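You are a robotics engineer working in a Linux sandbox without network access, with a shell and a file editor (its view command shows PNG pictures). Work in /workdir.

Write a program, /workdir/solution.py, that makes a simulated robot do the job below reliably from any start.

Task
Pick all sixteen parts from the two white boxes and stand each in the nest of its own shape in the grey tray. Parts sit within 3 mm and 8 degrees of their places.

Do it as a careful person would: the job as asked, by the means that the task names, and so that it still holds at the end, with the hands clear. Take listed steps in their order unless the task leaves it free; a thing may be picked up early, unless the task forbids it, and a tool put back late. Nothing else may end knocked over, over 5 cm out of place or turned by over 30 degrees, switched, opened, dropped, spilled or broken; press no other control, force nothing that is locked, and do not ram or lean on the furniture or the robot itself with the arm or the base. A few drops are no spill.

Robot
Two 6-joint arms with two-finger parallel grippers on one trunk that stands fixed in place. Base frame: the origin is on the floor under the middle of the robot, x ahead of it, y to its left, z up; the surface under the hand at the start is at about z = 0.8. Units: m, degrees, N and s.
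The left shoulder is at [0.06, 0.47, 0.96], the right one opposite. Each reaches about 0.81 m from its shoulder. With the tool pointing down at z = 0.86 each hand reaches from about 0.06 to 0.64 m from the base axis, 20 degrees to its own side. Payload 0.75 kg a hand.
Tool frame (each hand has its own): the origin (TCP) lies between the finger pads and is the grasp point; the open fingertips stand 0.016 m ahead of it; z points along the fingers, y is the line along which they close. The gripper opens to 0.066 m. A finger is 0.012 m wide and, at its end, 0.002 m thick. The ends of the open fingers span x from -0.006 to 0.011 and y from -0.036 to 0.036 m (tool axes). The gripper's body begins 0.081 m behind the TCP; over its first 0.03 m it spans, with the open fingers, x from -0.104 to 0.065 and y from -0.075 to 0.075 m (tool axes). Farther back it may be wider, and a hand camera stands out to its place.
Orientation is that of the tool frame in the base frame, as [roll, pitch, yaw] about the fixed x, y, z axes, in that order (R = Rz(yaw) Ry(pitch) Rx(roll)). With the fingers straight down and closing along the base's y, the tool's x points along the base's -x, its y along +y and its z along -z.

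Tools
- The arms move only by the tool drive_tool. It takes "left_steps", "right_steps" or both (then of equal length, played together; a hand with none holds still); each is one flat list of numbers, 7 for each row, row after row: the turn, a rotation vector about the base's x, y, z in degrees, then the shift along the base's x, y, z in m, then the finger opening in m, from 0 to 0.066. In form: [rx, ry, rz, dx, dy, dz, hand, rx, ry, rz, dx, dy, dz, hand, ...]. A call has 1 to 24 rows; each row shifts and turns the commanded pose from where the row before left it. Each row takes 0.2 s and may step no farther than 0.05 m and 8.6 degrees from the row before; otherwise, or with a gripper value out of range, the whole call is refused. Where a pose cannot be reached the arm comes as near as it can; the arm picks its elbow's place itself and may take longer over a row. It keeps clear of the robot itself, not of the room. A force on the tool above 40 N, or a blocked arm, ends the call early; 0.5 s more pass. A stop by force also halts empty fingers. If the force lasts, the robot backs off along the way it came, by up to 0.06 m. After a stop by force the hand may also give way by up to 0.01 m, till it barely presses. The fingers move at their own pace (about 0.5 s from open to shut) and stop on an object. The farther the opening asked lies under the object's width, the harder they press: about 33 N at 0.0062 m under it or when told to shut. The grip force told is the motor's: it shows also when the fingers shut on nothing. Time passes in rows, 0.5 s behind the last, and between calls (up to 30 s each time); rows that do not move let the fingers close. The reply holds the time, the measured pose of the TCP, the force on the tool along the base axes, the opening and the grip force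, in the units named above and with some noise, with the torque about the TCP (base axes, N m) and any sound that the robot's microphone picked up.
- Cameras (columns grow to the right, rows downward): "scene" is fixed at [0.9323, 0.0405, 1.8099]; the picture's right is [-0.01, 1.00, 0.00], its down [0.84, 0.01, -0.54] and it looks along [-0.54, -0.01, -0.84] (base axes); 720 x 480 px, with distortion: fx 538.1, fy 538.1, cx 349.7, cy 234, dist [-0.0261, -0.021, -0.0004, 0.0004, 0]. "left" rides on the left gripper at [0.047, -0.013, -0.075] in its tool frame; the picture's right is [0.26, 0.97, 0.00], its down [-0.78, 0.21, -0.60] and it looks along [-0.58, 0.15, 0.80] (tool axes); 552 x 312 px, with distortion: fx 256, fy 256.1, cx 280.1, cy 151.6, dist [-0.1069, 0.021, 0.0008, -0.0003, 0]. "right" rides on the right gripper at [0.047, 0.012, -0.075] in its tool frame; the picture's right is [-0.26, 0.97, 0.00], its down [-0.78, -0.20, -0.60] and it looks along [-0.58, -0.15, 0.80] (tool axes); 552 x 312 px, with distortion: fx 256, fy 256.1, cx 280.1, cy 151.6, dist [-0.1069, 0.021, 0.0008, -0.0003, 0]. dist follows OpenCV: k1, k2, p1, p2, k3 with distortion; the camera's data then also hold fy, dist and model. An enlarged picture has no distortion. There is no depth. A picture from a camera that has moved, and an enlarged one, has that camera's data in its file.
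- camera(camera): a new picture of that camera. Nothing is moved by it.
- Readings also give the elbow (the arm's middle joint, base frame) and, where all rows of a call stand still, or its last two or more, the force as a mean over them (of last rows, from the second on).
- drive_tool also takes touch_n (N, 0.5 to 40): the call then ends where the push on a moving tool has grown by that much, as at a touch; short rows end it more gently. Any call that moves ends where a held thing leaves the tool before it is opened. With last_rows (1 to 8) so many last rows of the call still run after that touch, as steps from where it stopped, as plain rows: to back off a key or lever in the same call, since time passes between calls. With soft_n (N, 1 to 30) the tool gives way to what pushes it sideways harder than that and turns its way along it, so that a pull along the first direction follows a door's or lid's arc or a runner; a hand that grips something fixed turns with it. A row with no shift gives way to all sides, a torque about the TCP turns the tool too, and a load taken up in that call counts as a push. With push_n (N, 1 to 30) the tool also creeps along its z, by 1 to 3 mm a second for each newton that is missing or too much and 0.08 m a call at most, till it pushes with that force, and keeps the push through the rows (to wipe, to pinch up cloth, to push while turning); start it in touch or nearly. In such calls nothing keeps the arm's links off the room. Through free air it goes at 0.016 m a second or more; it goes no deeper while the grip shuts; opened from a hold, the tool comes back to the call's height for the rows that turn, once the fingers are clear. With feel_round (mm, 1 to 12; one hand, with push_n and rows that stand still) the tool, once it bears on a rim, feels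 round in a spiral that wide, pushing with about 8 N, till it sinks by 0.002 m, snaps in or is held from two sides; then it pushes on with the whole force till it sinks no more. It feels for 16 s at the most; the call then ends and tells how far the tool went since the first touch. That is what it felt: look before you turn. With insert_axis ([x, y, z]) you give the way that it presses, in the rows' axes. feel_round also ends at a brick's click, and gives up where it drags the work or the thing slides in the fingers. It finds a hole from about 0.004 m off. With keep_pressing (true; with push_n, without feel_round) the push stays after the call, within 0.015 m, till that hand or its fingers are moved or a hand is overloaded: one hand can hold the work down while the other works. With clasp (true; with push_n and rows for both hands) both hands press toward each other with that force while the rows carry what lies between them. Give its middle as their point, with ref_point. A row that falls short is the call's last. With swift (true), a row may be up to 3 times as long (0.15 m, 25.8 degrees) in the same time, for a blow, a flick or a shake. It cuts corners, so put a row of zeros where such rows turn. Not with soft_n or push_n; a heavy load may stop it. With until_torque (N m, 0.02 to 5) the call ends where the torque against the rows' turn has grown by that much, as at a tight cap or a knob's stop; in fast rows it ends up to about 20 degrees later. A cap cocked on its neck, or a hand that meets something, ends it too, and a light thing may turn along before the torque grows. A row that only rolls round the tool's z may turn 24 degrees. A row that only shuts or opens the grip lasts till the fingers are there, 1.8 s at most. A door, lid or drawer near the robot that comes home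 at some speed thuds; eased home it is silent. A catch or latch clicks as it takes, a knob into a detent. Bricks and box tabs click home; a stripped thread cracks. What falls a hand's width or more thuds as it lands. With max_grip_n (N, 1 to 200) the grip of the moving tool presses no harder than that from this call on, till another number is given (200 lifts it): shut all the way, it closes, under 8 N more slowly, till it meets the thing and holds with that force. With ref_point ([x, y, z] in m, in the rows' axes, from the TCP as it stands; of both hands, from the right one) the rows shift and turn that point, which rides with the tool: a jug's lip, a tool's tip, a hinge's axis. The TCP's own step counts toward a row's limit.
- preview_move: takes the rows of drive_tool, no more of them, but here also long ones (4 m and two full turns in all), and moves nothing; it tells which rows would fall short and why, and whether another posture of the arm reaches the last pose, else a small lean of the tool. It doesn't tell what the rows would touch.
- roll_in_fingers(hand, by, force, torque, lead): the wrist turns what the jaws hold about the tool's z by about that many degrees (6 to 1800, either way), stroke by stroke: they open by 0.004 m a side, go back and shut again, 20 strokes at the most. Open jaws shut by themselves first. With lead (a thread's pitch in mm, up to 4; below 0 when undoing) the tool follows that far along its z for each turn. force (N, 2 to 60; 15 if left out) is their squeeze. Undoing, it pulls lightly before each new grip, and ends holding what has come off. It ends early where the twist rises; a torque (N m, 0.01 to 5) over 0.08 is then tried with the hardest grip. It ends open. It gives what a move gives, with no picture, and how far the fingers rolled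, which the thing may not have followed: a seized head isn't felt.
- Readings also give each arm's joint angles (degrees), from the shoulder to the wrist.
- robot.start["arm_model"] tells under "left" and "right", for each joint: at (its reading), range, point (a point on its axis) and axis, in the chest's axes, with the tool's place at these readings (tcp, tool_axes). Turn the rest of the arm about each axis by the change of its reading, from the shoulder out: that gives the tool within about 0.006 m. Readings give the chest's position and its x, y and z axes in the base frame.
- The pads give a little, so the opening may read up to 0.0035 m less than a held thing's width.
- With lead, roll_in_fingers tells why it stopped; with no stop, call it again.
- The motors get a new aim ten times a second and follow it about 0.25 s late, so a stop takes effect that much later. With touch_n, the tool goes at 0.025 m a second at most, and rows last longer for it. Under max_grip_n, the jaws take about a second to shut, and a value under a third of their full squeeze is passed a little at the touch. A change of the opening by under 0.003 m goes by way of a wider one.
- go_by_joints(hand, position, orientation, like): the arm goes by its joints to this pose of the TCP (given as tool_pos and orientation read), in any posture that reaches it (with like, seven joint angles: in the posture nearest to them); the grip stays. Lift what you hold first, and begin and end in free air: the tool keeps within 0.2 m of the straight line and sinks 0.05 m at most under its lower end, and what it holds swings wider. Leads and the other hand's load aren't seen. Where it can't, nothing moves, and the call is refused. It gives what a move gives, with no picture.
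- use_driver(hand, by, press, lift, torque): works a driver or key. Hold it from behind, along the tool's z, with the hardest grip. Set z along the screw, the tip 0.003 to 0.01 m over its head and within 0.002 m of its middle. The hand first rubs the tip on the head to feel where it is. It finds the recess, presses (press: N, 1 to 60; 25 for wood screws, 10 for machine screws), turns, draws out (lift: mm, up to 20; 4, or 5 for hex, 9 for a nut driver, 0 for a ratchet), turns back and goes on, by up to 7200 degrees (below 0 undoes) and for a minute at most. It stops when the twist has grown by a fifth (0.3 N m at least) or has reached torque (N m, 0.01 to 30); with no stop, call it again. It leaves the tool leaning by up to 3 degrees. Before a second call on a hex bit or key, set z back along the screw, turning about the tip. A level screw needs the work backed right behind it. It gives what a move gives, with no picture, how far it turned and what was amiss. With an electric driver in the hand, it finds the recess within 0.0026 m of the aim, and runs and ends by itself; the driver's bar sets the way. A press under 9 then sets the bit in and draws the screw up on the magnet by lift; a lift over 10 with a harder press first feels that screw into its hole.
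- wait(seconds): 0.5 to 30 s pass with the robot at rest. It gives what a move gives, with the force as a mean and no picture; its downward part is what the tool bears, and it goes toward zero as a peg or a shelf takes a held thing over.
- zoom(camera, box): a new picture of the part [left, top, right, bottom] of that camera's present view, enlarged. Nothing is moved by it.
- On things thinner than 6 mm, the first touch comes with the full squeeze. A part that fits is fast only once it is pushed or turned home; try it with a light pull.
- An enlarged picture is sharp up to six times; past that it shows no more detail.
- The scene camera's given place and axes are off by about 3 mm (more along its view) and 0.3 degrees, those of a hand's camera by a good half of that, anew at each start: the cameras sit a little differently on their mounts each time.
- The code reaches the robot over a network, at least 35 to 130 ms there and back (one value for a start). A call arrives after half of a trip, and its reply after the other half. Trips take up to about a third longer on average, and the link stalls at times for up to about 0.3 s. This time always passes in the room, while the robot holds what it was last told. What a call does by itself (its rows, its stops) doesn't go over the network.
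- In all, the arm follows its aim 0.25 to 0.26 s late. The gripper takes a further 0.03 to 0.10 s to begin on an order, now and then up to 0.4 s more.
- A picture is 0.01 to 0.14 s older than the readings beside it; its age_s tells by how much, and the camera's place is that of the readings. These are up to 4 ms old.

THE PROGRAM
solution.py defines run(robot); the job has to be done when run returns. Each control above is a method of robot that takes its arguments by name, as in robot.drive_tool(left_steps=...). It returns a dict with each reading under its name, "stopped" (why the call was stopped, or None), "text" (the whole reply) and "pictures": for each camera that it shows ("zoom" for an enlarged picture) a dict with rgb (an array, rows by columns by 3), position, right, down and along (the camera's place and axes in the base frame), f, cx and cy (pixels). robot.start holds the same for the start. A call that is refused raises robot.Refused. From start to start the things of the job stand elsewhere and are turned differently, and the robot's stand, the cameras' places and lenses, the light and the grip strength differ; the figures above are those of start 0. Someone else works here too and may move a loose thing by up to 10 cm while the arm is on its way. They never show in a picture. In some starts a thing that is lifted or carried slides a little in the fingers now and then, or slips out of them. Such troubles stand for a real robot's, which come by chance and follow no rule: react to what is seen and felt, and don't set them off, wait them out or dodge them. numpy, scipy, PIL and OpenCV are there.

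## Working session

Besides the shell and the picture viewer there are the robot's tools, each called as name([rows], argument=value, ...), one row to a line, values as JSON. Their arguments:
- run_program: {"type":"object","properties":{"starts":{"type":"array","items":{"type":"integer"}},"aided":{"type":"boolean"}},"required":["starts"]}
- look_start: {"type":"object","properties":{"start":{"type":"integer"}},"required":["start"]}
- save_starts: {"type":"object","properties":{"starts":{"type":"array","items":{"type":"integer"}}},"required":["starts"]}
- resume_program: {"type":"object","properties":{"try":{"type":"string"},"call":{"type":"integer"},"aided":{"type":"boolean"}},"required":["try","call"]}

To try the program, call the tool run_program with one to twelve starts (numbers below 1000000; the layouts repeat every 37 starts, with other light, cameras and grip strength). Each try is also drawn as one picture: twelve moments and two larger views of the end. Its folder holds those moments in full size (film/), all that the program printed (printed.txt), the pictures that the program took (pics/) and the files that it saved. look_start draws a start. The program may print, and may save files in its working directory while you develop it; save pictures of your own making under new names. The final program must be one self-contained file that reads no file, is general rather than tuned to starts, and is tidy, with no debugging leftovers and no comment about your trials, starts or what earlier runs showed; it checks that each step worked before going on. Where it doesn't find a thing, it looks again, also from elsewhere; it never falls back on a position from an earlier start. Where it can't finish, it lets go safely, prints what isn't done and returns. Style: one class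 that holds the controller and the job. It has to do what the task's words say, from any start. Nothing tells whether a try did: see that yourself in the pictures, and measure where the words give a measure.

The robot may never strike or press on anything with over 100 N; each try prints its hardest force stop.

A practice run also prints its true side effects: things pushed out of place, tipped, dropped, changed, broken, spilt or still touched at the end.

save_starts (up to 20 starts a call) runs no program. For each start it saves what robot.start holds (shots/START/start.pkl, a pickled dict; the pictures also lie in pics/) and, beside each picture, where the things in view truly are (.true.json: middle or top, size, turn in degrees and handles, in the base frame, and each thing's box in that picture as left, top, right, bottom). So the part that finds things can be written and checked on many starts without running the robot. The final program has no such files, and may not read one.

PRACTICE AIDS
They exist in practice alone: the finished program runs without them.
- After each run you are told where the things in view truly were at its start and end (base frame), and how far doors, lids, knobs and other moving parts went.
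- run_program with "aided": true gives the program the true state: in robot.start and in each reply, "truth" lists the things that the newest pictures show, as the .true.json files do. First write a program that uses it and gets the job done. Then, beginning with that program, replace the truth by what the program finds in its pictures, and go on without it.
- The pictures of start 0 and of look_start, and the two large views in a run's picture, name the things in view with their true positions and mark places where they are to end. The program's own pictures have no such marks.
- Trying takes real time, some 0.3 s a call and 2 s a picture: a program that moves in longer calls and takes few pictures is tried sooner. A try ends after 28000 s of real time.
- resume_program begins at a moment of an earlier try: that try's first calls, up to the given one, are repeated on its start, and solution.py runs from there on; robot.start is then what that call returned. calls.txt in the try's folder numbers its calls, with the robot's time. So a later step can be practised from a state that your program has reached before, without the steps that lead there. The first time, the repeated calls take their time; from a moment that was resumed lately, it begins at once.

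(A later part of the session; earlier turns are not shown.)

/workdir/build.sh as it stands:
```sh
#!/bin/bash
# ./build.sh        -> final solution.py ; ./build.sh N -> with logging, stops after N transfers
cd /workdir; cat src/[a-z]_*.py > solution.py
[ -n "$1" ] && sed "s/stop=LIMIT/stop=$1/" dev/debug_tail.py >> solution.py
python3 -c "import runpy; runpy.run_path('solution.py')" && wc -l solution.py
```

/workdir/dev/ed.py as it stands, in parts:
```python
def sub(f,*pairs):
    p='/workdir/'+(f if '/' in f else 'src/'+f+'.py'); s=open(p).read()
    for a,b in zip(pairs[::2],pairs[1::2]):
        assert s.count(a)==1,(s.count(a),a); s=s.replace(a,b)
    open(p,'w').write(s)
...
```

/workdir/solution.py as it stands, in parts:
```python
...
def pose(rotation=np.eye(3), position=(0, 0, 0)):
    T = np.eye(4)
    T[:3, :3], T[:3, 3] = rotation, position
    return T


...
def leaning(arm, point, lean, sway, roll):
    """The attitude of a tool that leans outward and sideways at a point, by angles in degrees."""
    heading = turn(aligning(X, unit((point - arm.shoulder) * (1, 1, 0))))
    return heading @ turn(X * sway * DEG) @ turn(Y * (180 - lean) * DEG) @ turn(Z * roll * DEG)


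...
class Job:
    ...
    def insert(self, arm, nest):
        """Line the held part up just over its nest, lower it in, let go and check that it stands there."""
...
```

```bash
cd /workdir && cat src/e_plan.py src/d_arm.py
```

```text
# ---------------------------------------------------------------- planning

RISE = 56 * MM
LONGEST_ROW = (0.05, 8.6 * DEG)
PAD_X = 2.5 * MM
SIGHT = unit(np.array([-0.53, 0, 1]))  # from the hand's camera to its pads
FINGER_GAPS = ((7 * MM, 0), (4.5 * MM, 1.5), (3 * MM, 4))  # from an open finger to the part, with the cost of each
BITES = ((9 * MM, 0), (13 * MM, 5))  # where along the tool's z the pads hold, with the cost of each
STAGING_COST, DRAG_COST = 12, 15
DRAG_OPENING = 2 * MM


def make_grip(shape, angle, middle, width, lean, bite, cost, firm=True):
    """A way of holding a part near its top: the tool's pose in the part's frame, the width and a cost."""
    height = 0 if abs(lean) == 90 else shape.height / 2 - 7 * MM
    pad = shift(np.r_[middle, height]) @ turn(Z * (angle - 90) * DEG) @ turn(Y * (180 + lean) * DEG)
    aspect = np.arccos(abs(pad[2, :3] @ SIGHT)) / DEG  # the camera judges a part worst end on and from the side
    cost += 3 * ramp(aspect, 22, 6) + 2.5 * ramp(aspect, 45, 58)
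    return Record(pose=pad @ shift((-PAD_X, 0, -bite)), width=width, cost=cost, firm=firm)


def make_grips(shape):
    """A part's usual grips and, for tight places, costly ones from any direction and by its two ends.

    The part may turn in a grip that is not firm.
    """
    grips = [make_grip(shape, angle + facing, np.array(middle) * MM, width * MM, lean, bite, cost + extra)
             for angle, middle, width, cost in shape.pinches for facing in ((0, 180) if shape.turns % 2 else (0,))
             for lean in (0, 15, -15, 30, -30, 45, -45, 60, -60, 90, -90) for bite, extra in BITES]
    for angle in range(0, 360 // shape.turns, 15):
        reach = shape.outline @ arc(1, [angle * DEG])[0]
        first, second = (shape.outline[abs(reach - end) < 0.3 * MM].mean(0) for end in (reach.min(), reach.max()))
        firm = np.ptp(reach) > np.cos(8 * DEG) * np.linalg.norm(first - second)
        grips += [make_grip(shape, angle, (first + second) / 2, np.ptp(reach), lean, bite, (14 if firm else 28) + extra, firm)
                  for lean in np.arange(-67.5, 68, 7.5) for bite, extra in BITES]
        grips += [Record(pose=turn(Z * angle * DEG) @ turn(X * np.pi / 2) @ shift((-PAD_X, 0, -bite)), width=shape.height,
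                         cost=8 + extra, firm=True) for bite, extra in BITES]
    return grips


GRIPS = {kind: make_grips(shape) for kind, shape in KINDS.items()}


def backed(T, distance):
    """A tool pose, or an array of them, drawn back and a little up, along the faces of its pads."""
    result = T.copy()
    result[..., :3, 3] += distance * unit(Z - T[..., 2:3, 1] * T[..., :3, 1] - 4 * T[..., :3, 2])
    return result


def crowding(arm, T, opening, bodies):
    """The cost of going to a tool pose and up from it, by how near the hand, but for its very tips, passes to other things."""
    points, room = np.minimum(finger_points(opening), (1, 1, 13 * MM)), 10 * MM
    for P in [T] + [P for way in RISE * np.array([0.25, 0.6, 1]) for P in (backed(T, way), shift(Z * way) @ T)]:
        room = clearance(arm, P, points, bodies, room)
        if room < -2 * MM:
            return np.inf
    return 30 * ((10 * MM - room) / (9 * MM)) ** 2 + 15 * max(-room / MM, 0)


def best_hold(arm, grip, poses, costs, bodies):
    """Of a part's possible poses, the one that is best held with a grip, and the opening to use there."""
    best = Record(cost=np.inf)
    for index in np.argsort(costs):
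        for gap, extra in FINGER_GAPS:
            if costs[index] + extra < best.cost:
                opening = grip.width + 2 * gap
                cost = costs[index] + extra + crowding(arm, poses[index] @ grip.pose, opening, bodies)
                if cost < best.cost:
                    best = Record(cost=cost, index=index, pose=poses[index], opening=opening)
    return best


def twins(shape, poses):
    return (np.reshape(poses, (-1, 1, 4, 4)) @ shape.symmetries).reshape(-1, 4, 4)


def hold_strain(arm, tools, leeway=0.0):
    return strain(arm, np.array([tools, backed(tools, RISE), shift(Z * RISE) @ tools]), leeway).max(0)


def setbacks(cell, tools):
    """The cost of going to tool poses like those that have failed."""
    return 12 * sum(abs((tools - failed) * (1, 1, 1, 25)).max((-2, -1)) < 0.4 for failed in cell.failures)


def moved_to(part, T):
    return Record(kind=part.kind, shape=part.shape, pose=T)


def ways_to_take(cell, arms, part, limit):
    """Each hand and grip that reaches a part, with the cost of doing so in each of the part's look-alike poses."""
    grips, poses = [grip for grip in GRIPS[part.kind] if grip.cost <= max(limit, 0)], twins(part.shape, [part.pose])
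    tools = poses @ np.array([grip.pose for grip in grips])[:, None]
    return [Record(arm=arm, part=part, grip=grip, poses=poses, costs=costs + grip.cost, start=None)
            for arm in arms for grip, costs in zip(grips, hold_strain(arm, tools) + setbacks(cell, tools))
            if costs.min() + grip.cost < limit]


def plan_move(ways, goals, bodies, limit):
    """The cheapest of the ways to take a part to one of some goal poses, or None above the cost limit."""
    if not ways or not goals:
        return None
    ends, options, best = twins(ways[0].part.shape, goals), [], None
    for side in (1, -1):
        own = [way for way in ways if way.arm.side == side and (way.start.cost if way.start else way.costs.min()) < limit]
        if own:
            options += zip(own, hold_strain(own[0].arm, ends @ np.array([way.grip.pose for way in own])[:, None]))
    for way, leaving in sorted(options, key=lambda option: option[0].costs.min() + option[1].min()):
        if way.costs.min() + leaving.min() >= limit:
            break
        way.start = way.start or best_hold(way.arm, way.grip, way.poses, way.costs, bodies)
        if way.start.cost + leaving.min() < limit:
            end = best_hold(way.arm, way.grip, ends, leaving, bodies)
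            if way.start.cost + end.cost < limit:
                limit = way.start.cost + end.cost
                best = Record(cost=limit, arm=way.arm, part=way.part, grip=way.grip, start=way.start, end=end, nest=None, drag=None)
    return best


def plan_nesting(cell, arms, part, nests, bodies, limit):
    ways = [way for way in ways_to_take(cell, arms, part, limit) if way.grip.firm]
    move = plan_move(ways, [seat(cell.tray, nest) for nest in nests], bodies, limit)
    if move:
        move.nest = nests[move.end.index // len(part.shape.symmetries)]
    return move


def free_spots(cell, bodies, near, count):
    """Clear places on the bench or in a box, a little apart, that lie near all of some points."""
    local = grid(np.arange(0.02, 0.27, 0.005), np.arange(0.06, BENCH_SIZE[1] - 0.06, 0.01), [12 * MM])
    spots = apply(cell.bench, local)
    room = np.minimum(distances(spots, bodies, 50 * MM), local[:, 0] + 6 * MM)
    spots, room = spots[room > 18 * MM], room[room > 18 * MM]
    spots, chosen = spots[np.argsort(np.linalg.norm(spots[:, None] - near, axis=2).max(1) - 3 * room)], []
    while len(spots) and len(chosen) < count:
        chosen.append(spots[0])
        spots = spots[np.linalg.norm(spots - spots[0], axis=1) > 0.07]
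    return chosen


def resting_poses(cell, shape, spots, rotations, bodies):
    """The poses, with the given rotations, in which a part would be clear of other things at the spots."""
    poses = [shift(np.r_[spot[:2], floor_height(cell, spot) - lowest(shape, R)]) @ R for spot in spots for R in rotations]
    return [T for T in poses if distances(apply(T, shape.skin), bodies, 9 * MM).min() > 4.5 * MM]


def steady_attitudes(shape, lying):
    return attitudes(shape, "standing", 30 * DEG) + (attitudes(shape, "lying", 30 * DEG) if lying else [])


def ways_to_rest(cell, arm, spots, bodies):
    """Poses in which an arm can put its load down: steady ones if there are any, else just as it is held."""
    shape, held = arm.load.shape, arm.load.held
    as_held = [leaning(arm, spots[0], 10, 0, roll) @ pose(held[:3, :3]) for roll in (-90, 0, 90)]
    for rotations in (steady_attitudes(shape, True), as_held):
        poses = resting_poses(cell, shape, spots, rotations, bodies)
        if poses and best_release(arm, poses, bodies).cost < 60:
            return poses
    return [shift(Z * 6 * MM) @ T for T in poses]


def best_release(arm, goals, bodies):
    """Of some goal poses for an arm's load, the handiest as it is now held."""
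    grip, ends = Record(pose=inverse(arm.load.held), width=arm.width + 2 * MM), twins(arm.load.shape, goals)
    return best_hold(arm, grip, ends, hold_strain(arm, ends @ grip.pose, 5 * DEG), bodies)


def plan_staging(cell, arms, part, nests, bodies, limit):
    """A move to a clear place from which the part, held afresh by either hand, gets to its nest."""
    places = [part.pose[:3, 3]] + [seat(cell.tray, nest)[:3, 3] for nest in nests]
    spots = free_spots(cell, bodies, [arm.shoulder for arm in arms], 4) + free_spots(cell, bodies, places, 4)
    ways, best = ways_to_take(cell, arms, part, limit), None
    for T in resting_poses(cell, part.shape, spots, steady_attitudes(part.shape, tilt(part.pose) > 50 * DEG), bodies):
        first = plan_move(ways, [T], bodies, limit - STAGING_COST)
        second = first and plan_nesting(cell, arms, moved_to(part, T), nests, bodies, min(limit - STAGING_COST - first.cost, 70))
        if second:
            best, first.cost = first, first.cost + second.cost + STAGING_COST
            limit = best.cost - 1
    return best


def cost_to_take(cell, arms, part, bodies, limit):
    move = plan_move(ways_to_take(cell, arms, part, limit), [part.pose], bodies, 2 * limit)
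    return min(move.start.cost, limit) if move else limit


def slide_length(cell, part, way, bodies):
    """How far, up to a limit, a part can slide along a way on the surface that bears it."""
    skin, floor = apply(shift(Z * 3 * MM) @ part.pose, part.shape.skin), floor_height(cell, part.pose[:3, 3])
    least = distances(skin, bodies, 5 * MM).min() - 1.5 * MM
    for length in np.arange(3, 52, 3) * MM:
        ahead = part.pose[:3, 3] + way * (length + 12 * MM)
        if distances(skin + way * length, bodies, 5 * MM).min() < least or floor_height(cell, ahead) != floor or not on_bench(cell, ahead):
            break
    return length - 3 * MM


def fingertips_on(part, way, attitude):
    """The tool pose in which the fingertips rest on a part's top, behind its middle as it slides along a way."""
    skin, tips = apply(part.pose, part.shape.skin), apply(attitude, finger_points(DRAG_OPENING))
    top = skin[skin[:, 2] > skin[:, 2].max() - 2 * MM]
    spot = top.mean(0) + 0.55 * way * ((top - top.mean(0)) @ way).min()
    return shift(spot - tips[tips[:, 2].argmin()]) @ attitude


def plan_drag(cell, arms, part):
    """A stroke of the fingertips on its top that slides a hemmed-in part to where it is much easier to grip, or None."""
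    bodies, best = obstacles(cell, part), None
    limit = cost_to_take(cell, arms, part, bodies, 150) - DRAG_COST
    for way in at_height(regular(1, 16), 0):
        length = slide_length(cell, part, way, bodies)
        end = moved_to(part, shift(way * length) @ part.pose)
        end.cost = cost_to_take(cell, arms, end, bodies, limit) if length > 14 * MM else np.inf
        for arm in arms if end.cost < limit else ():
            for angles in grid(range(0, 49, 12), (-30, -15, 0, 15, 30), range(-150, 151, 30)):
                T = fingertips_on(part, way, leaning(arm, part.pose[:3, 3], *angles))
                tools = np.array([T, shift(way * length) @ T])
                cost = end.cost + hold_strain(arm, tools).max() + setbacks(cell, T) + 10 * abs(T[2, 1])
                if cost < limit:
                    cost += max(crowding(arm, tool, DRAG_OPENING, bodies) for tool in tools)
                if cost < limit:
                    limit, start = cost, Record(pose=part.pose, opening=DRAG_OPENING, cost=cost - end.cost)
                    best = Record(arm=arm, part=part, grip=Record(pose=inverse(part.pose) @ T, width=0),
                                  start=start, end=end, nest=None, drag=way * length)
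    return best


def nests_in_the_way(cell, arms):
    """The nests to leave till last, since they lie next to one that would be hard to fill after them."""
    awkward = []
    for nest in ALL_NESTS - cell.filled:
        part = Record(kind=NESTS[nest][0], shape=KINDS[NESTS[nest][0]], pose=seat(cell.tray, nest))
        full = Record(**{**vars(cell), "parts": [], "filled": ALL_NESTS - {nest}})
        if cost_to_take(cell, arms, part, obstacles(full), 30) == 30:
            awkward.append(nest)
    return {nest for nest in ALL_NESTS.difference(awkward) for other in awkward
            if np.linalg.norm((NESTS[nest][1] - NESTS[other][1])[:3, 3]) < 0.09}


def plan_next(cell, arms, parts, postponed):
    """The easiest move of one of the parts: straight to a nest, by way of a clear place, or out of a tight one."""
    nests = {kind: sorted(set(free_nests(cell, kind)) - postponed) for kind in KINDS}
    parts = [part for part in parts if nests[part.kind]]
    for limit in (14, 40, np.inf):
        best = None
        for plan in (plan_nesting, plan_staging):
            for part in parts:
                if plan is plan_nesting or limit > STAGING_COST + 2:
                    best = plan(cell, arms, part, nests[part.kind], obstacles(cell, part), limit) or best
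                    limit = best.cost if best else limit
        if best:
            return best.start.cost > 2 * DRAG_COST and plan_drag(cell, arms, best.part) or best
    return next(filter(None, (plan_drag(cell, arms, part) for part in parts)), None)


def paced(arm, aims, pace):
    """Steps of the commanded pose, one for each row, that pass through joint commands at a share of full speed."""
    def steps_through(commands):
        poses = [forward(arm, command)[0] for command in commands]
        steps = np.array([difference(after, before) for before, after in zip(poses, poses[1:])])
        return steps, (np.linalg.norm(steps.reshape(-1, 2, 3), axis=2) / LONGEST_ROW).max(1) + 1e-6

    marks = np.r_[0, np.cumsum(steps_through(aims)[1])]
    count = int(marks[-1] / (0.7 * pace))
    speeds = np.r_[0.4, np.ones(count), 0.6, 0.25] if count else np.ones(1)
    times = np.r_[0, np.cumsum(speeds)] / speeds.sum() * marks[-1]
    steps, shares = steps_through(np.transpose([np.interp(times, marks, angles) for angles in np.transpose(aims)]))
    splits = np.ceil(shares + 0.01).astype(int)
    return np.repeat(steps / splits[:, None], splits, 0)


def straight(arm, a, b):
    """Joint readings along the straight line between two tool poses, without the first."""
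    twist = difference(b, a)
    count = int(max(np.linalg.norm(twist[:3]) / (15 * MM), np.linalg.norm(twist[3:]) / (5 * DEG))) + 1
    return [joints_for(arm, motion(twist * i / count, a[:3, 3]) @ a) for i in range(1, count + 1)]


def swing(arm, a, b):
    """Joint readings along an even turn of the joints between two tool poses, at an evenly changing height."""
    first, last = joints_for(arm, a), joints_for(arm, b)
    count = int(abs((last - first) * (1, 1, 1, 0.6, 0.6, 0.3)).max() / (2.5 * DEG)) + 1
    path = []
    for share in np.arange(1, count + 1) / count:
        T = true_pose(arm, first + share * (last - first))
        T[2, 3] = a[2, 3] + share * (b[2, 3] - a[2, 3])
        path.append(joints_for(arm, T))
    return path


def plan_route(arm, target, points, bodies):
    """A low route of joint readings to a tool pose that keeps the hand off the bodies, and the least room on it."""
    here = true_pose(arm, arm.joints)
    retreats = [np.array(way) * MM for way in ((0, 0, 0), (-70, 0, 0), (-50, 70, 0), (-50, -50, 0), (-140, 0, 0))]
    detours = [(3 * up + np.linalg.norm(a) + np.linalg.norm(b), a + up * Z, b + up * Z)
               for up in (0, 14 * MM, 40 * MM, 90 * MM) for a in retreats for b in retreats]
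    wanted = min(clearance(arm, T, points, bodies, 8 * MM) + 8 * MM for T in (here, target))
    best = (np.inf, None, 0)
    for length, out, back in sorted(detours, key=lambda detour: detour[0]):
        if length >= best[0]:
            break
        a, b = shift(out) @ here, shift(back) @ target
        path = straight(arm, here, a) + swing(arm, a, b) + straight(arm, b, target)
        room = np.array([clearance(arm, true_pose(arm, joints), points, bodies, wanted) for joints in path])
        beyond = np.maximum(JOINT_RANGE[:, 0] - path, path - JOINT_RANGE[:, 1]).max() - 6 * DEG
        cost = length + 1000 * np.square(wanted - room).sum() + 100 * np.maximum(-room, 0).sum() + 10 * max(beyond, 0)
        if cost < best[0]:
            best = cost, path, room.min()
    return best[1:]


# ---------------------------------------------------------------- arms

SHOULDER = np.array([0.06, 0.47, 0.96])
LINKS = np.array([(0, 0, 0), (59.55, 0, 300), (0, 0, 200), (0, 0, 100), (0, 0, 70), (0, 0, 129.8)]) * MM
UPPER_ARM, FOREARM, HAND = np.linalg.norm(LINKS[1]), LINKS[2:4, 2].sum(), LINKS[4:, 2].sum()
JOINT_RANGE = np.array([(-100, 125), (-70, 65), (30, 160), (-125, 125), (18, 120), (-167, 167)]) * DEG
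FRICTION = np.array([(0.16, 0.2, 0.42, 0.13, 0.21, 0.15), (0, 1.25, 0, 0, 0, 0)]) * DEG  # fixed, and per metre of lever
DROOP = np.array([0, 2.4, 1.3, 0.7, 0.8, 0]) * DEG  # how far a joint hangs below its command, per metre of lever
PARKED = np.array([0, -36, 125, 0, 91, 0]) * DEG
FULLY_OPEN = 66 * MM
PALM_MARGIN = 6 * MM

# Expected size of an arm's errors: joint offsets, sag per metre of lever, shift of its base, camera mount.
ERROR_SPREAD = np.r_[[0.04] * 6, [0.03] * 6, 0.006, 0.006, 0.002, [0.002] * 3, [0.004] * 3]
SIGHTING_SPREAD = np.r_[[0.8 * MM] * 3, [0.25 * DEG] * 3]

# Sections of a finger (mm): place along the tool's z, span in x, span in y from the pad outward.
FINGER = np.vstack([grid(xs, ys, [z]) for z, xs, ys in (
    (16, (-1.5, 7.5), (0, 2)), (-3.5, (-9, 13.5), (0, 10)), (-25, (-17.5, 20), (3.5, 18.5)),
    (-52, (-28, 28), (5.5, 27)), (-75, (-20, 20), (7, 27)))]) * MM


def shell(body):
    """Points on the surface of a block."""
    points = grid(*[np.linspace(a, b, round((b - a) / (18 * MM)) + 1) for a, b in zip(body.low, body.high)])
    return points[((points == body.low) | (points == body.high)).any(1)]


def make_palm(side):
    """The hand without its fingers, as bodies and as points: rail, motor, handle, camera and wrist."""
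    blocks = [block(*np.array(corners) * (1, side, 1) * MM) for corners in (
        ((-19, -76, -101), (19, 76, -75)), ((-37, -22, -135), (31, 22, -101)),
        ((-115, -26, -138), (-62, 26, -96)), ((39, -27, -96), (65, -1, -70)))]
    wrist = solid(np.vstack([at_height(regular(40, 12), z) * MM for z in range(-240, -134, 21)]))
    return Record(bodies=blocks + [wrist], points=np.vstack([shell(body) for body in blocks] + [wrist.corners]))


FINGER_POINTS = np.vstack([FINGER] + [along(a, b, 6 * MM) for a, b in zip(FINGER, FINGER[4:])])


def fingers(opening):
    return [solid((FINGER + Y * opening / 2) * (1, side, 1)) for side in (1, -1)]


def finger_points(opening):
    return np.vstack([(FINGER_POINTS + Y * opening / 2) * (1, side, 1) for side in (1, -1)])


def clearance(arm, T, points, bodies, limit):
    """The room, up to a limit, that the bench and the bodies leave for the palm and for points in the tool's frame."""
    points, palm, wide = apply(T, points), apply(T, arm.palm.points), limit + PALM_MARGIN
    bodies = nearby(np.vstack([points, palm]), bodies, wide)
    room = min(distances(palm, bodies, wide).min(), palm[:, 2].min() - BENCH_Z)
    corners = [body.corners for body in nearby(palm, bodies, wide)]
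    if corners:
        room = min(room, distances(apply(inverse(T), np.vstack(corners)), arm.palm.bodies, wide).min())
    return min(room - PALM_MARGIN, distances(points, bodies, limit).min(), points[:, 2].min() - BENCH_Z)


def read_pose(name, reply):
    return pose(Rotation.from_euler("xyz", reply[name + "_orientation"], degrees=True).as_matrix(), reply[name + "_tool_pos"])


def make_arm(name, side, start):
    return Record(name=name, side=side, shoulder=SHOULDER * (1, side, 1), axes=[-side * Z, Y, Y, -side * Z, Y, -side * Z],
                  mount=inverse(read_pose(name, start)) @ camera_pose(start["pictures"][name]), grey=np.ones(3),
                  errors=np.zeros(len(ERROR_SPREAD)), certainty=None,
                  palm=make_palm(side), aim=None, opening=FULLY_OPEN, load=None, calibrated=False)


def forward(arm, joints):
    """The nominal tool pose, and the lever that a weight at the tool has about each joint."""
    T, hinges = shift(arm.shoulder), []
    for angle, axis, link in zip(joints, arm.axes, LINKS):
        hinges.append((T[:3, :3] @ axis, T[:3, 3]))
        T = T @ turn(axis * angle) @ shift(link)
    return T, np.array([axis[1] * (T[0, 3] - point[0]) - axis[0] * (T[1, 3] - point[1]) for axis, point in hinges])


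def backward(arm, T):
    """The nominal joint angles for a tool pose, or for an array of them. Out of reach the elbow is nearly straight."""
    wrist = T[..., :3, 3] - HAND * T[..., :3, 2] - arm.shoulder
    heading, span = np.arctan2(wrist[..., 1], wrist[..., 0]), np.linalg.norm(wrist, axis=-1)
    elbow = np.arccos(np.clip((span ** 2 - UPPER_ARM ** 2 - FOREARM ** 2) / (2 * UPPER_ARM * FOREARM), -1, 0.99))
    upper = np.arccos(wrist[..., 2] / span) - np.arctan2(FOREARM * np.sin(elbow), UPPER_ARM + FOREARM * np.cos(elbow))
    crook = np.arctan2(LINKS[1, 0], LINKS[1, 2])
    x, y, z = T[..., 0, :3], T[..., 1, :3], T[..., 2, :3]
    cos, sin = np.cos(heading)[..., None], np.sin(heading)[..., None]
    x, y = cos * x + sin * y, cos * y - sin * x
    cos, sin = np.cos(upper + elbow)[..., None], np.sin(upper + elbow)[..., None]
    x, z = cos * x - sin * z, cos * z + sin * x
    return np.stack([-arm.side * heading, upper - crook, elbow + crook, -arm.side * np.arctan2(y[..., 2], x[..., 2]),
                     np.arccos(np.clip(z[..., 2], -1, 1)), -arm.side * np.arctan2(z[..., 1], -z[..., 0])], -1)


def command_for(arm, joints):
    """The command that would hold the joints at these readings if they had no friction."""
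    return joints - DROOP * forward(arm, joints)[1]


def dead_band(arm, joints):
    """How far friction makes each moving joint trail its command."""
    return FRICTION[0] + FRICTION[1] * abs(forward(arm, joints)[1])


def bend(arm, joints, errors):
    return errors[:6] + errors[6:12] * forward(arm, joints)[1]


def true_pose(arm, joints, errors=None):
    """Where the tool really is at these joint readings."""
    errors = arm.errors if errors is None else errors
    return shift(errors[12:15]) @ forward(arm, joints + bend(arm, joints, errors))[0]


def joints_for(arm, T):
    """The joint readings at which the tool really has this pose."""
    joints = backward(arm, shift(-arm.errors[12:15]) @ T)
    return joints - bend(arm, joints - bend(arm, joints, arm.errors), arm.errors)


def lens(arm, errors=None):
    """The hand camera's pose in the tool's frame."""
    errors = arm.errors if errors is None else errors
    return arm.mount @ motion(errors[15:], np.zeros(3))


def learn_errors(arm, camera):
    """Improve the arm's error model with the pose that its camera is found to have."""
    def miss(errors):
        return difference(camera, true_pose(arm, arm.joints, errors) @ lens(arm, errors)) / SIGHTING_SPREAD

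    errors = arm.errors
    for _ in range(3):
        left = miss(errors)
        jacobian = np.stack([(left - miss(errors + nudge)) / 1e-5 for nudge in 1e-5 * np.eye(len(errors))], 1)
        certainty = arm.certainty + jacobian.T @ jacobian
        errors = errors + np.linalg.solve(certainty, jacobian.T @ left + arm.certainty @ (arm.errors - errors))
    arm.errors, arm.certainty = errors, certainty


def strain(arm, poses, leeway=0.0):
    """How awkward tool poses are for the arm; infinite where it cannot take them."""
    joints = backward(arm, shift(-arm.errors[12:15]) @ poses)
    possible = ((joints > JOINT_RANGE[:, 0] - leeway) & (joints < JOINT_RANGE[:, 1] + leeway)).all(-1) & (poses[..., 2, 2] < -0.3)
    cost = (np.arccos(np.clip(-poses[..., 2, 2], -1, 1)) / (16 * DEG)) ** 2 + 3 * ramp(joints[..., 2], 50 * DEG, 30 * DEG)
    return np.where(possible, cost + (joints[..., 3] / (50 * DEG)) ** 2 + (joints[..., 5] / (110 * DEG)) ** 4, np.inf)


def leaning(arm, point, lean, sway, roll):
    """The attitude of a tool that leans outward and sideways at a point, by angles in degrees."""
    heading = turn(aligning(X, unit((point - arm.shoulder) * (1, 1, 0))))
    return heading @ turn(X * sway * DEG) @ turn(Y * (180 - lean) * DEG) @ turn(Z * roll * DEG)


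def lookout(arm, point, lean, sway, roll):
    """A leaning tool's pose at a point, or as near to it as the arm comes."""
    outward, attitude = unit((point - arm.shoulder) * (1, 1, 0)), leaning(arm, point, lean, sway, roll)
    poses = np.array([shift(point - outward * back) @ attitude for back in np.arange(0, 0.4, 0.01)])
    return poses[np.isfinite(strain(arm, poses)).argmax()]
```

```bash
cd /workdir && cat dev/debug_tail.py; cat dev/F dev/L; cat dev/stats.py; cat dev/ed.py
```

```text
# ======== development only
import pickle as _pk, time as _tm, traceback as _tb, os as _os
cv2.setNumThreads(1)
np.set_printoptions(suppress=True, linewidth=200, precision=1)
_D = Record(calls=[], t=0.0, truth=None, log=None, stop=LIMIT, t0=_tm.process_time(), n=0, fits=None, recent=[], found=[], cache=[], hook=None)
def _log(*a):
    s = f"[{len(_D.calls)} {_D.t:.0f}s c{_tm.process_time()-_D.t0:.0f}] " + " ".join(f"{x:.2f}" if isinstance(x, (float, np.floating)) else str(x) for x in a)
    if _D.log: _D.log.write(s + "\n"); _D.log.flush()
class _Rec:
    def __init__(s, r): s.r, s.start, s.Refused = r, r.start, r.Refused
    def __getattr__(s, name):
        def f(**kw):
            r = getattr(s.r, name)(**kw)
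            c = dict(r); c["pictures"] = {k: {a: b for a, b in p.items() if a != "rgb"} for k, p in (r.get("pictures") or {}).items()}
            _D.calls.append((name, kw, c)); _D.t = r.get("time_s", _D.t)
            if r.get("pictures"): _D.truth = r.get("truth")
            if name == "drive_tool":
                if r["stopped"] or any(not l.startswith(("left_", "right_", "chest", "time_s")) and "joints allow" not in l for l in r["text"].split("\n")): _log("  REPLY", r["stopped"], [l for l in r["text"].split("\n") if not l.startswith(("left_", "right_", "chest", "time_s")) and "joints allow" not in l])
                _D.last = r
            return r
        return f
def _d(A, B): d = difference(A, B); return np.r_[d[:3] / MM, d[3:] / DEG]
def _wrap(owner, name, after=None, before=None):
    old = getattr(owner, name) if owner else globals()[name]
    def new(*a, **k):
        b = before(*a, **k) if before else None
        try: r = old(*a, **k)
        except RuntimeError as e:
            if not getattr(e, "seen", 0): _log("FAIL", name, e, _sc()); e.seen = 1
            raise
        if after: after(r, b, *a, **k)
        return r
    setattr(owner, name, new) if owner else globals().__setitem__(name, new)
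def _sc():
    s = '/'.join(f'{100*f.score:.0f}' for f in _D.recent[-2:]); _D.recent = []; return s
def _mp(r, b, *a, **k):
    _D.fits = r; _D.recent = _D.recent[-1:] + [r]
    if _D.hook: _D.hook("match", r, a, k)
_wrap(None, "match_part", _mp)
_wrap(None, "tray_support", lambda r, b, *a: (setattr(_D, "sup", r), _D.hook and _D.hook("tray", r, a, {})))
_wrap(None, "learn_errors", lambda r, b, arm, cam: _log("calib", arm.name, b, _D.sup[0], _D.sup[1]), lambda arm, cam: _d(cam, true_pose(arm, arm.joints) @ lens(arm)))
_wrap(None, "is_seated", lambda r, b, view, tray, nest: (r or nest in _D.job.cell.filled) and _log("  seated", nest, NESTS[nest][0], r, _sc(), _d(_D.fits.pose, seat(tray, nest))[[0, 1, 5]]))
_wrap(Job, "survey", lambda r, b, s: _log("SURVEY tray", s.cell.tray[:2, 3] / MM, "filled", len(s.cell.filled), "; ".join(f"{p.kind[:5]} {p.pose[0,3]/MM:.0f},{p.pose[1,3]/MM:.0f} t{tilt(p.pose)/DEG:.0f} s{p.score*100:.0f}" for p in s.cell.parts), "MISSING", missing_kinds(s.cell, s.cell.parts)))
def _tr(s, m):
    _D.n += 1
    if _D.n > _D.stop: raise SystemExit
    _log("MOVE", m.arm.name, m.part.kind, m.part.pose[:2, 3] / MM, "nest", m.nest, "w", round(m.grip.width / MM), "cost", m.start.cost, m.end.cost, "lean", [round(tilt(e.pose @ m.grip.pose) / DEG) for e in (m.start, m.end)], "q5", [round(backward(m.arm, e.pose @ m.grip.pose)[5] / DEG) for e in (m.start, m.end)])
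_wrap(Job, "transfer", None, _tr)
_wrap(Job, "see_part", lambda r, b, s, arm, p, w: _log("  part", _sc(), _d(p.pose, b)), lambda s, arm, p, w: p.pose)
_wrap(Job, "see_load", lambda r, b, s, arm, *a, **k: _log("  load", _sc(), _d(arm.load.held, b), "w", arm.width / MM), lambda s, arm, *a, **k: arm.load.held)
def _st(r, b, s, arm, view, tray, nest):
    x = ""
    if arm.load:
        P = true_pose(arm, arm.joints) @ arm.load.held; G = nearest_twin(arm.load.shape, seat(r, nest), P); f = shift(-Z * np.sign(P[2, 2]) * arm.load.shape.height / 2)
        x = f"miss {_d(P @ f, G @ f) - [0, 0, 16, 0, 0, 0]}"; _D.goal = G @ f, f
    _log("  tray", _D.sup[0], _D.sup[1], _d(seat(r, nest), seat(tray, nest))[[0, 1, 2, 5]], x)
_wrap(Job, "see_tray", _st)
def _sr(r, b, s, arm, target, pace=0.4, pressing=False):
    if pressing and hasattr(_D, "goal"): _log("  PRESS", _d(true_pose(arm, arm.joints) @ arm.load.held @ _D.goal[1], _D.goal[0]) - [0, 0, 16, 0, 0, 0], "F", _D.last[arm.name + "_ft_force"])
    else: _log("  steer", _d(true_pose(arm, arm.joints), target))
_wrap(Job, "steer", _sr)
_wrap(Job, "drive", lambda r, b, s, arm, path, pace, learning: pace == 0.1 and _log("  DRAG", _d(true_pose(arm, arm.joints), true_pose(arm, path[-1])), _D.last[arm.name + "_ft_force"]))
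_wrap(Job, "travel", lambda r, b, s, arm, target: _log("  travel", _d(true_pose(arm, arm.joints), target)))
_fp = find_parts
def find_parts(*a):
    r = [Record(**p, shape=KINDS[p["kind"]]) for p in _D.cache.pop(0)] if _D.cache else _fp(*a)
    _D.found.append([{k: v for k, v in vars(p).items() if k != "shape"} for p in r]); _D.recent = []
    return r
for _n in ("work", "approach", "pick", "insert", "set_down"): _wrap(Job, _n)
def run(robot):
    _D.log = _D.log or open("log.txt", "w")
    try:
        _D.job = Job(_Rec(robot)); _D.job.run()
    except SystemExit: pass
    finally:
        if not _D.hook: _pk.dump((robot.start, _D.calls, _D.found), open("out.pkl", "wb"))
        _log("END rss", __import__("resource").getrusage(0).ru_maxrss // 1024)
#!/bin/bash
# F RUN [before] : failures with the move and the lines before them
awk -v n=${2:-1} '/MOVE/{m=$0} {h[NR]=$0} /FAIL/{print NR": "m; for(i=n;i>0;i--) if(h[NR-i]!=m) print "   "h[NR-i]; print "   "$0}' /workdir/runs/$1/log.txt | sed -E 's/ [0-9]+s c[0-9]+\]/]/; s/ +/ /g' | cut -c1-${3:-135}
#!/bin/bash
awk -F'[[ ]' -v a=$2 -v b=$3 '$2>=a && $2<=b' /workdir/runs/$1/log.txt | sed -E 's/ [0-9]+s c[0-9]+\]//; s/ +/ /g' | cut -c1-${4:-170}
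import sys,glob,re,numpy as np
np.set_printoptions(suppress=True,linewidth=200,precision=1)
L=[l for f in sorted(glob.glob(f'/workdir/runs/{sys.argv[1]}_start*/log.txt')) for l in open(f)]
def vecs(l): return [np.array(x.replace(',',' ').split(),float) for x in re.findall(r'\[([-\d. ,e+]+)\]',l.split('] ',1)[1])]
for k in('travel','steer','part','load','tray'):
    V=np.array([vecs(l)[0] for l in L if f'   {k} ' in l]); print(k,len(V),'med',np.median(V,0),'p68',np.percentile(abs(V),68,0),'p98',np.percentile(abs(V),98,0))
kind=None; S={}; n=[]; P=[]
for i,l in enumerate(L):
    if 'MOVE' in l: kind=l.split('MOVE ')[1].split()[1]; n.append(0)
    m=re.search(r'   (part|load) (\d+)',l)
    if m: S.setdefault((m[1],kind),[]).append(int(m[2]))
    if ' miss ' in l: n[-1]+=1
    if 'PRESS' in l and ' miss ' in L[i-1]: P.append(vecs(l)[0][2])
print({k[0][0]+k[1]:np.percentile(v,[0,10,50]).astype(int).tolist() for k,v in sorted(S.items())}); print('looks',np.bincount(n),'presses',len(P),'on rim',(np.array(P)>-4.5).sum())
def sub(f,*pairs):
    p='/workdir/'+(f if '/' in f else 'src/'+f+'.py'); s=open(p).read()
    for a,b in zip(pairs[::2],pairs[1::2]):
        assert s.count(a)==1,(s.count(a),a); s=s.replace(a,b)
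    open(p,'w').write(s)
def redef(f,name,text):
    """replace a function or method by name"""
    import re
    p='/workdir/'+(f if '/' in f else 'src/'+f+'.py'); s=open(p).read(); m=re.search(r'^( *)def '+name+r'\(',s,re.M); ind=m.group(1)
    e=re.compile(r'\n+(?=\n {0,%d}[^ \n])|\n*\Z'%len(ind)).search(s,m.end())
    open(p,'w').write(s[:m.start()]+text.strip('\n')+s[e.start():])
```

```bash
cd /workdir && python3 - <<'E'
import sys; sys.path.insert(0,'dev')
from ed import *
sub('e_plan','''    as_held = [leaning(arm, spots[0], 10, 0, roll) @ pose(held[:3, :3]) for roll in (-90, 0, 90)]''','''    as_held = [leaning(arm, spot, 10, 0, roll) @ pose(held[:3, :3]) for spot in spots[:1] for roll in (-90, 0, 90)]''')
E
./build.sh 45; python3 - <<'E'
import runpy, numpy as np
S=runpy.run_path('/workdir/solution.py')
print(S['twins'](S['KINDS']['cam'],[]).shape)
E
cat src/b_things.py
```

```text
1800 solution.py
# ---------------------------------------------------------------- parts, tray and bench

BENCH_Z = 0.8
TRAY_SIZE = np.array([176, 344, 22]) * MM
TRAY_Z = BENCH_Z + TRAY_SIZE[2]
NEST_DEPTH = 16 * MM
NEST_PLAY = 1.25 * MM
BOX_SIDE, BOX_HEIGHT, BOX_WALL = 208 * MM, 26 * MM, 4 * MM
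CHAMFER = 1 * MM


def prism_edges(outline, height):
    """Rows of (point, tangent, normal of one face, normal of the other), and which of them are sharp."""
    sides = at_height(side_normals(outline), 0)
    rows, sharp = [], []

    def add(a, b, first, second, is_sharp=True):
        for point in along(a, b, 3 * MM):
            rows.append((point, unit(b - a), first, second))
            sharp.append(is_sharp)

    for end in (1, -1):
        outer = ring(at_height(outline, end * (height / 2 - CHAMFER)))
        inner = ring(at_height(grown(outline, -CHAMFER), end * height / 2))
        for side, wide, narrow in zip(sides, outer, inner):
            add(*wide, side, unit(side + end * Z))
            add(*narrow, unit(side + end * Z), end * Z)
    rise = (height / 2 - CHAMFER) * Z
    for corner, side, before in zip(at_height(outline, 0), sides, np.roll(sides, 1, 0)):
        add(corner - rise, corner + rise, side, before, side @ before < 0.9)
    return np.array(rows), np.array(sharp)


def prism(outline, height, turns, colour, pinches, mirror=X, pieces=(slice(None),)):
    """A kind of part, given in mm. A pinch is (direction in degrees, middle, width, cost of using it)."""
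    outline, height = np.array(outline) * MM, height * MM
    edges, sharp = prism_edges(outline, height)
    spins = [turn(Z * 2 * np.pi * i / turns) for i in range(turns)]
    bodies = [solid(np.vstack([at_height(outline[piece], z) for z in (-height / 2, height / 2)])) for piece in pieces]
    rim = np.vstack([outline, line_edges(ring(outline), 8 * MM)[:, 0]]) if len(outline) < 9 else outline[::2]
    return Record(outline=outline, height=height, turns=turns, colour=colour, pinches=pinches, edges=edges, sharp=sharp,
                  round=turns > 6, symmetries=np.array(spins + [s @ turn(unit(mirror) * np.pi) for s in spins]),
                  bodies=bodies, skin=np.vstack([at_height(rim, z) for z in np.linspace(-0.5, 0.5, 4) * height]))


KINDS = {
    "hex spacer": prism(regular(13, 6), 36, 6, "brass", [(30, (0, 0), 22.5, 0), (0, (0, 0), 26, 6)]),
    "round billet": prism(regular(15, 24), 38, 24, "steel", [(0, (0, 0), 30, 0)]),
    "guide pin": prism(regular(9, 24), 42, 24, "steel", [(0, (0, 0), 18, 0)]),
    "square block": prism(rectangle(26, 26), 40, 4, "wood", [(0, (0, 0), 26, 0)]),
    "corner stop": prism(np.array([(0, 0), (30, 0), (30, 15), (15, 15), (15, 30), (0, 30)]) - 12.5, 36, 1, "green",
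                         [(0, (2.5, -5), 30, 0), (90, (-5, 2.5), 30, 0), (135, (2.5, 2.5), 42.4, 9)],
                         mirror=X + Y, pieces=([0, 1, 2, 3], [0, 3, 4, 5])),
    "clamp wedge": prism([(13, -17), (13, 17), (-13, 7), (-13, -7)], 36, 1, "red",
                         [(0, (0, 0), 26, 0), (69, (7.3, 2.2), 31.7, 6), (111, (7.3, -2.2), 31.7, 6)]),
    "feed cam": prism(arc(17, np.linspace(-1, 1, 17) * np.arccos(-8 / 17)), 36, 1, "blue",
                      [(0, (4.5, 0), 25, 0), (90, (0.5, 0), 34, 2)]),
    "pusher head": prism(rectangle(17, 36), 44, 2, "black", [(0, (0, 0), 16, 0), (90, (0, 0), 36, 0.5)]),
}

# Kind, place on the tray's top (mm) and turn (degrees).
NESTS = [(kind, shift((x * MM, y * MM, 0)) @ turn(Z * angle * DEG)) for kind, x, y, angle in (
    ("corner stop", -56, -140, -90), ("guide pin", -56, -84, 0), ("hex spacer", -56, -28, 90),
    ("pusher head", -56, 28, 0), ("clamp wedge", -57, 84, 0), ("round billet", -56, 140, 0),
    ("square block", 0, -112, 0), ("square block", 0, -56, 0), ("round billet", 0, 0, 0),
    ("guide pin", 0, 56, 0), ("hex spacer", 0, 112, 0),
    ("feed cam", 56, -112, -90), ("corner stop", 56, -56, 180), ("hex spacer", 56, 0, 0),
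    ("clamp wedge", 56, 55, 90), ("feed cam", 56, 112, 0))]
ALL_NESTS = frozenset(range(len(NESTS)))
MOUTHS = [apply(T, at_height(grown(KINDS[kind].outline, NEST_PLAY), 0)) for kind, T in NESTS]
MOUTH_EDGES = [line_edges(ring(mouth), 3 * MM) for mouth in MOUTHS]
NEST_EDGES = np.vstack(MOUTH_EDGES)
NEST_HOLLOWS = [solid(np.vstack([mouth + Z, mouth - Z])) for mouth in MOUTHS]
TRAY_BODY = block(-TRAY_SIZE * (0.5, 0.5, 1), TRAY_SIZE * (0.5, 0.5, 0))


def box_bodies():
    half = BOX_SIDE / 2
    wall = block((half - BOX_WALL, -half, 0), (half, half, BOX_HEIGHT))
    return [placed(turn(Z * i * np.pi / 2), [wall])[0] for i in range(4)]


def bench_bodies():
    """The machine and the stock on the bench, measured from the bench's near right corner."""
    blocks = [((278, 200, 0), (343, 268, 6)), ((278, 202, 0), (336, 229, 42)),  # stop block on its plate
              ((405, 40, 0), (560, 280, 58)), ((295, -200, 0), (560, 30, 110)),  # press bed, magazine
              ((290, 458, 0), (432, 722, 42)), ((294, 730, 0), (424, 866, 22)),  # blanks, cork
              ((290, 880, 0), (400, 1135, 10)), ((560, 150, 0), (720, 900, 100)),  # coasters, valves
              ((455, 500, 0), (560, 1135, 45))]  # stamp, tins and cork block
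    rods = [(6, [(329, 252, 0), (329, 252, 138)]),  # stop cylinder
            (12, [(318, 30, 29), (317, 163, 29)]),  # pusher cylinder
            (19, [(360, 169, 0), (360, 169, 170)]), (19, [(522, 303, 0), (522, 303, 170)]),  # press posts
            (15, [(346, 160, 160), (534, 312, 160)]), (16, [(439, 236, 170), (439, 236, 296)]),  # press beam, ram
            (42, [(439, 236, 110), (439, 236, 135)]), (25, [(297, -30, 0), (297, -30, 800)]),  # press plate, guard post
            (5, [(329, 252, 130), (331, 175, 130), (332, 144, 116), (345, 125, 92), (376, 127, 58), (390, 126, 10)]),
            (5, [(324, 45, 55), (330, 102, 56), (332, 130, 78), (332, 150, 118)]),  # blue hoses
            (5, [(435, 245, 277), (421, 302, 272), (419, 340, 259), (419, 361, 240), (420, 377, 205),
                 (420, 374, 110), (431, 378, 58), (463, 405, 12), (530, 460, 6)])]  # red hose
    return ([block(*np.array(corners) * MM) for corners in blocks]
            + [rod(np.array(a) * MM, np.array(b) * MM, radius * MM) for radius, path in rods for a, b in zip(path, path[1:])])


BENCH_SIZE = np.array([450, 1210]) * MM  # as far as the arms reach
BENCH_BODIES = bench_bodies()
BENCH_EDGES = line_edges(np.array([((0, 0, 0), (0, 1210, 0)), ((268, 0, 0), (268, 1210, 0))]) * MM, 16 * MM)
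BENCH_EDGES = np.vstack([BENCH_EDGES, line_edges(np.array([
    ((0, 0, 0), (268, 0, 0)), ((0, 1210, 0), (268, 1210, 0)), ((290, 458, 42), (432, 458, 42)),
    ((278, 268, 6), (343, 268, 6)), *ring(np.array([(278, 202, 42), (278, 229, 42), (336, 229, 42), (336, 202, 42)]))]) * MM, 6 * MM)])
BOX_BODIES = box_bodies()
BOX_EDGES = line_edges([side for width in (BOX_SIDE, BOX_SIDE - 2 * BOX_WALL)
                        for side in ring(at_height(rectangle(width, width), BOX_HEIGHT))], 10 * MM)


def furniture(cell):
    """Everything on the bench but the parts."""
    return (placed(cell.tray, [TRAY_BODY]) + placed(cell.bench, BENCH_BODIES)
            + [wall for box in cell.boxes for wall in placed(box, BOX_BODIES)])


def known_parts(cell, but=None):
    """The shapes and poses of the loose and the seated parts."""
    return ([(part.shape, part.pose) for part in cell.parts if part is not but]
            + [(KINDS[NESTS[nest][0]], seat(cell.tray, nest)) for nest in cell.filled])


def part_bodies(cell, but=None):
    return [body for shape, T in known_parts(cell, but) for body in placed(T, shape.bodies)]


def obstacles(cell, but=None):
    return furniture(cell) + part_bodies(cell, but)


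def free_nests(cell, kind):
    return [nest for nest in range(len(NESTS)) if NESTS[nest][0] == kind and nest not in cell.filled]


def missing_kinds(cell, parts):
    """The kinds with more empty nests than loose parts."""
    return [kind for kind in KINDS if len(free_nests(cell, kind)) > sum(part.kind == kind for part in parts)]


def on_bench(cell, points):
    local = apply(inverse(cell.bench), points)[..., :2]
    return ((local > -3 * MM) & (local < BENCH_SIZE + 3 * MM)).all(-1)


def floor_height(cell, point):
    """The height of the surface on which a part at this point would rest."""
    floors = [(cell.tray, TRAY_SIZE[:2] / 2, TRAY_Z), (cell.bench @ shift((0.31, 0.248, 0)), (0.033, 0.02), BENCH_Z + 6 * MM)]
    floors += [(box, BOX_SIDE / 2, BENCH_Z + BOX_WALL) for box in cell.boxes]
    return next((z for T, half, z in floors if (abs(apply(inverse(T), point)[:2]) < half).all()), BENCH_Z)


def lowest(shape, T):
    return apply(T, shape.skin)[:, 2].min()


def seat(tray, nest):
    """The pose of a part that sits in a nest."""
    kind, T = NESTS[nest]
    return tray @ T @ shift(Z * (KINDS[kind].height / 2 - NEST_DEPTH))


def tray_edges(filled):
    """The tray's rim, the mouths of its empty nests and the tops of its seated parts."""
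    tops = [apply(T, at_height(KINDS[kind].outline, KINDS[kind].height - NEST_DEPTH)) for kind, T in NESTS]
    outlines = [tops[nest] if nest in filled else MOUTHS[nest] for nest in range(len(NESTS))]
    return line_edges([side for outline in outlines + [at_height(rectangle(*TRAY_SIZE[:2]), 0)] for side in ring(outline)], 4 * MM)


def nearest_twin(shape, T, like):
    """Of the poses in which a part looks as it does at T, the one nearest to another pose."""
    twins = T @ shape.symmetries
    twin = twins[(twins[:, :3, :3] * like[:3, :3]).sum((1, 2)).argmax()]
    return twin @ turn(Z * (difference(like, twin)[3:] @ twin[:3, 2])) if shape.round else twin


def distinct(shape, rotations, apart):
    """The rotations, without those in which the part looks almost as it does in an earlier one."""
    kept, twins = [], np.zeros((0, 9))
    for T in rotations:
        if (twins @ T[:3, :3].ravel()).max(initial=-1) < 1 + 2 * np.cos(apart):
            kept.append(T)
            twins = np.vstack([twins, (T @ shape.symmetries)[:, :3, :3].reshape(-1, 9)])
    return kept


def attitudes(shape, manner, step):
    """The rotations in which a part stands, lies, leans or rests anyhow, a step apart."""
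    ways = np.arange(0, 360, 45) * DEG
    if manner == "standing":
        rests = [np.eye(4)]
    elif manner == "lying":
        faces = at_height(ConvexHull(shape.outline).equations[:, :2], 0)
        rests = [turn(aligning(face, -Z)) for face in (faces if len(faces) < 9 else (X, -X))]
    else:
        leans = (20,) if manner == "leaning" else (42, 65, 88)
        rests = [turn(way * lean * DEG) for lean in leans for way in at_height(arc(1, ways), 0)]
    return distinct(shape, [turn(Z * yaw) @ rest for rest in rests for yaw in np.arange(0, 2 * np.pi - 0.01, step)], 0.8 * step)

Traceback (most recent call last):
  File "<stdin>", line 3, in <module>
KeyError: 'cam'
```

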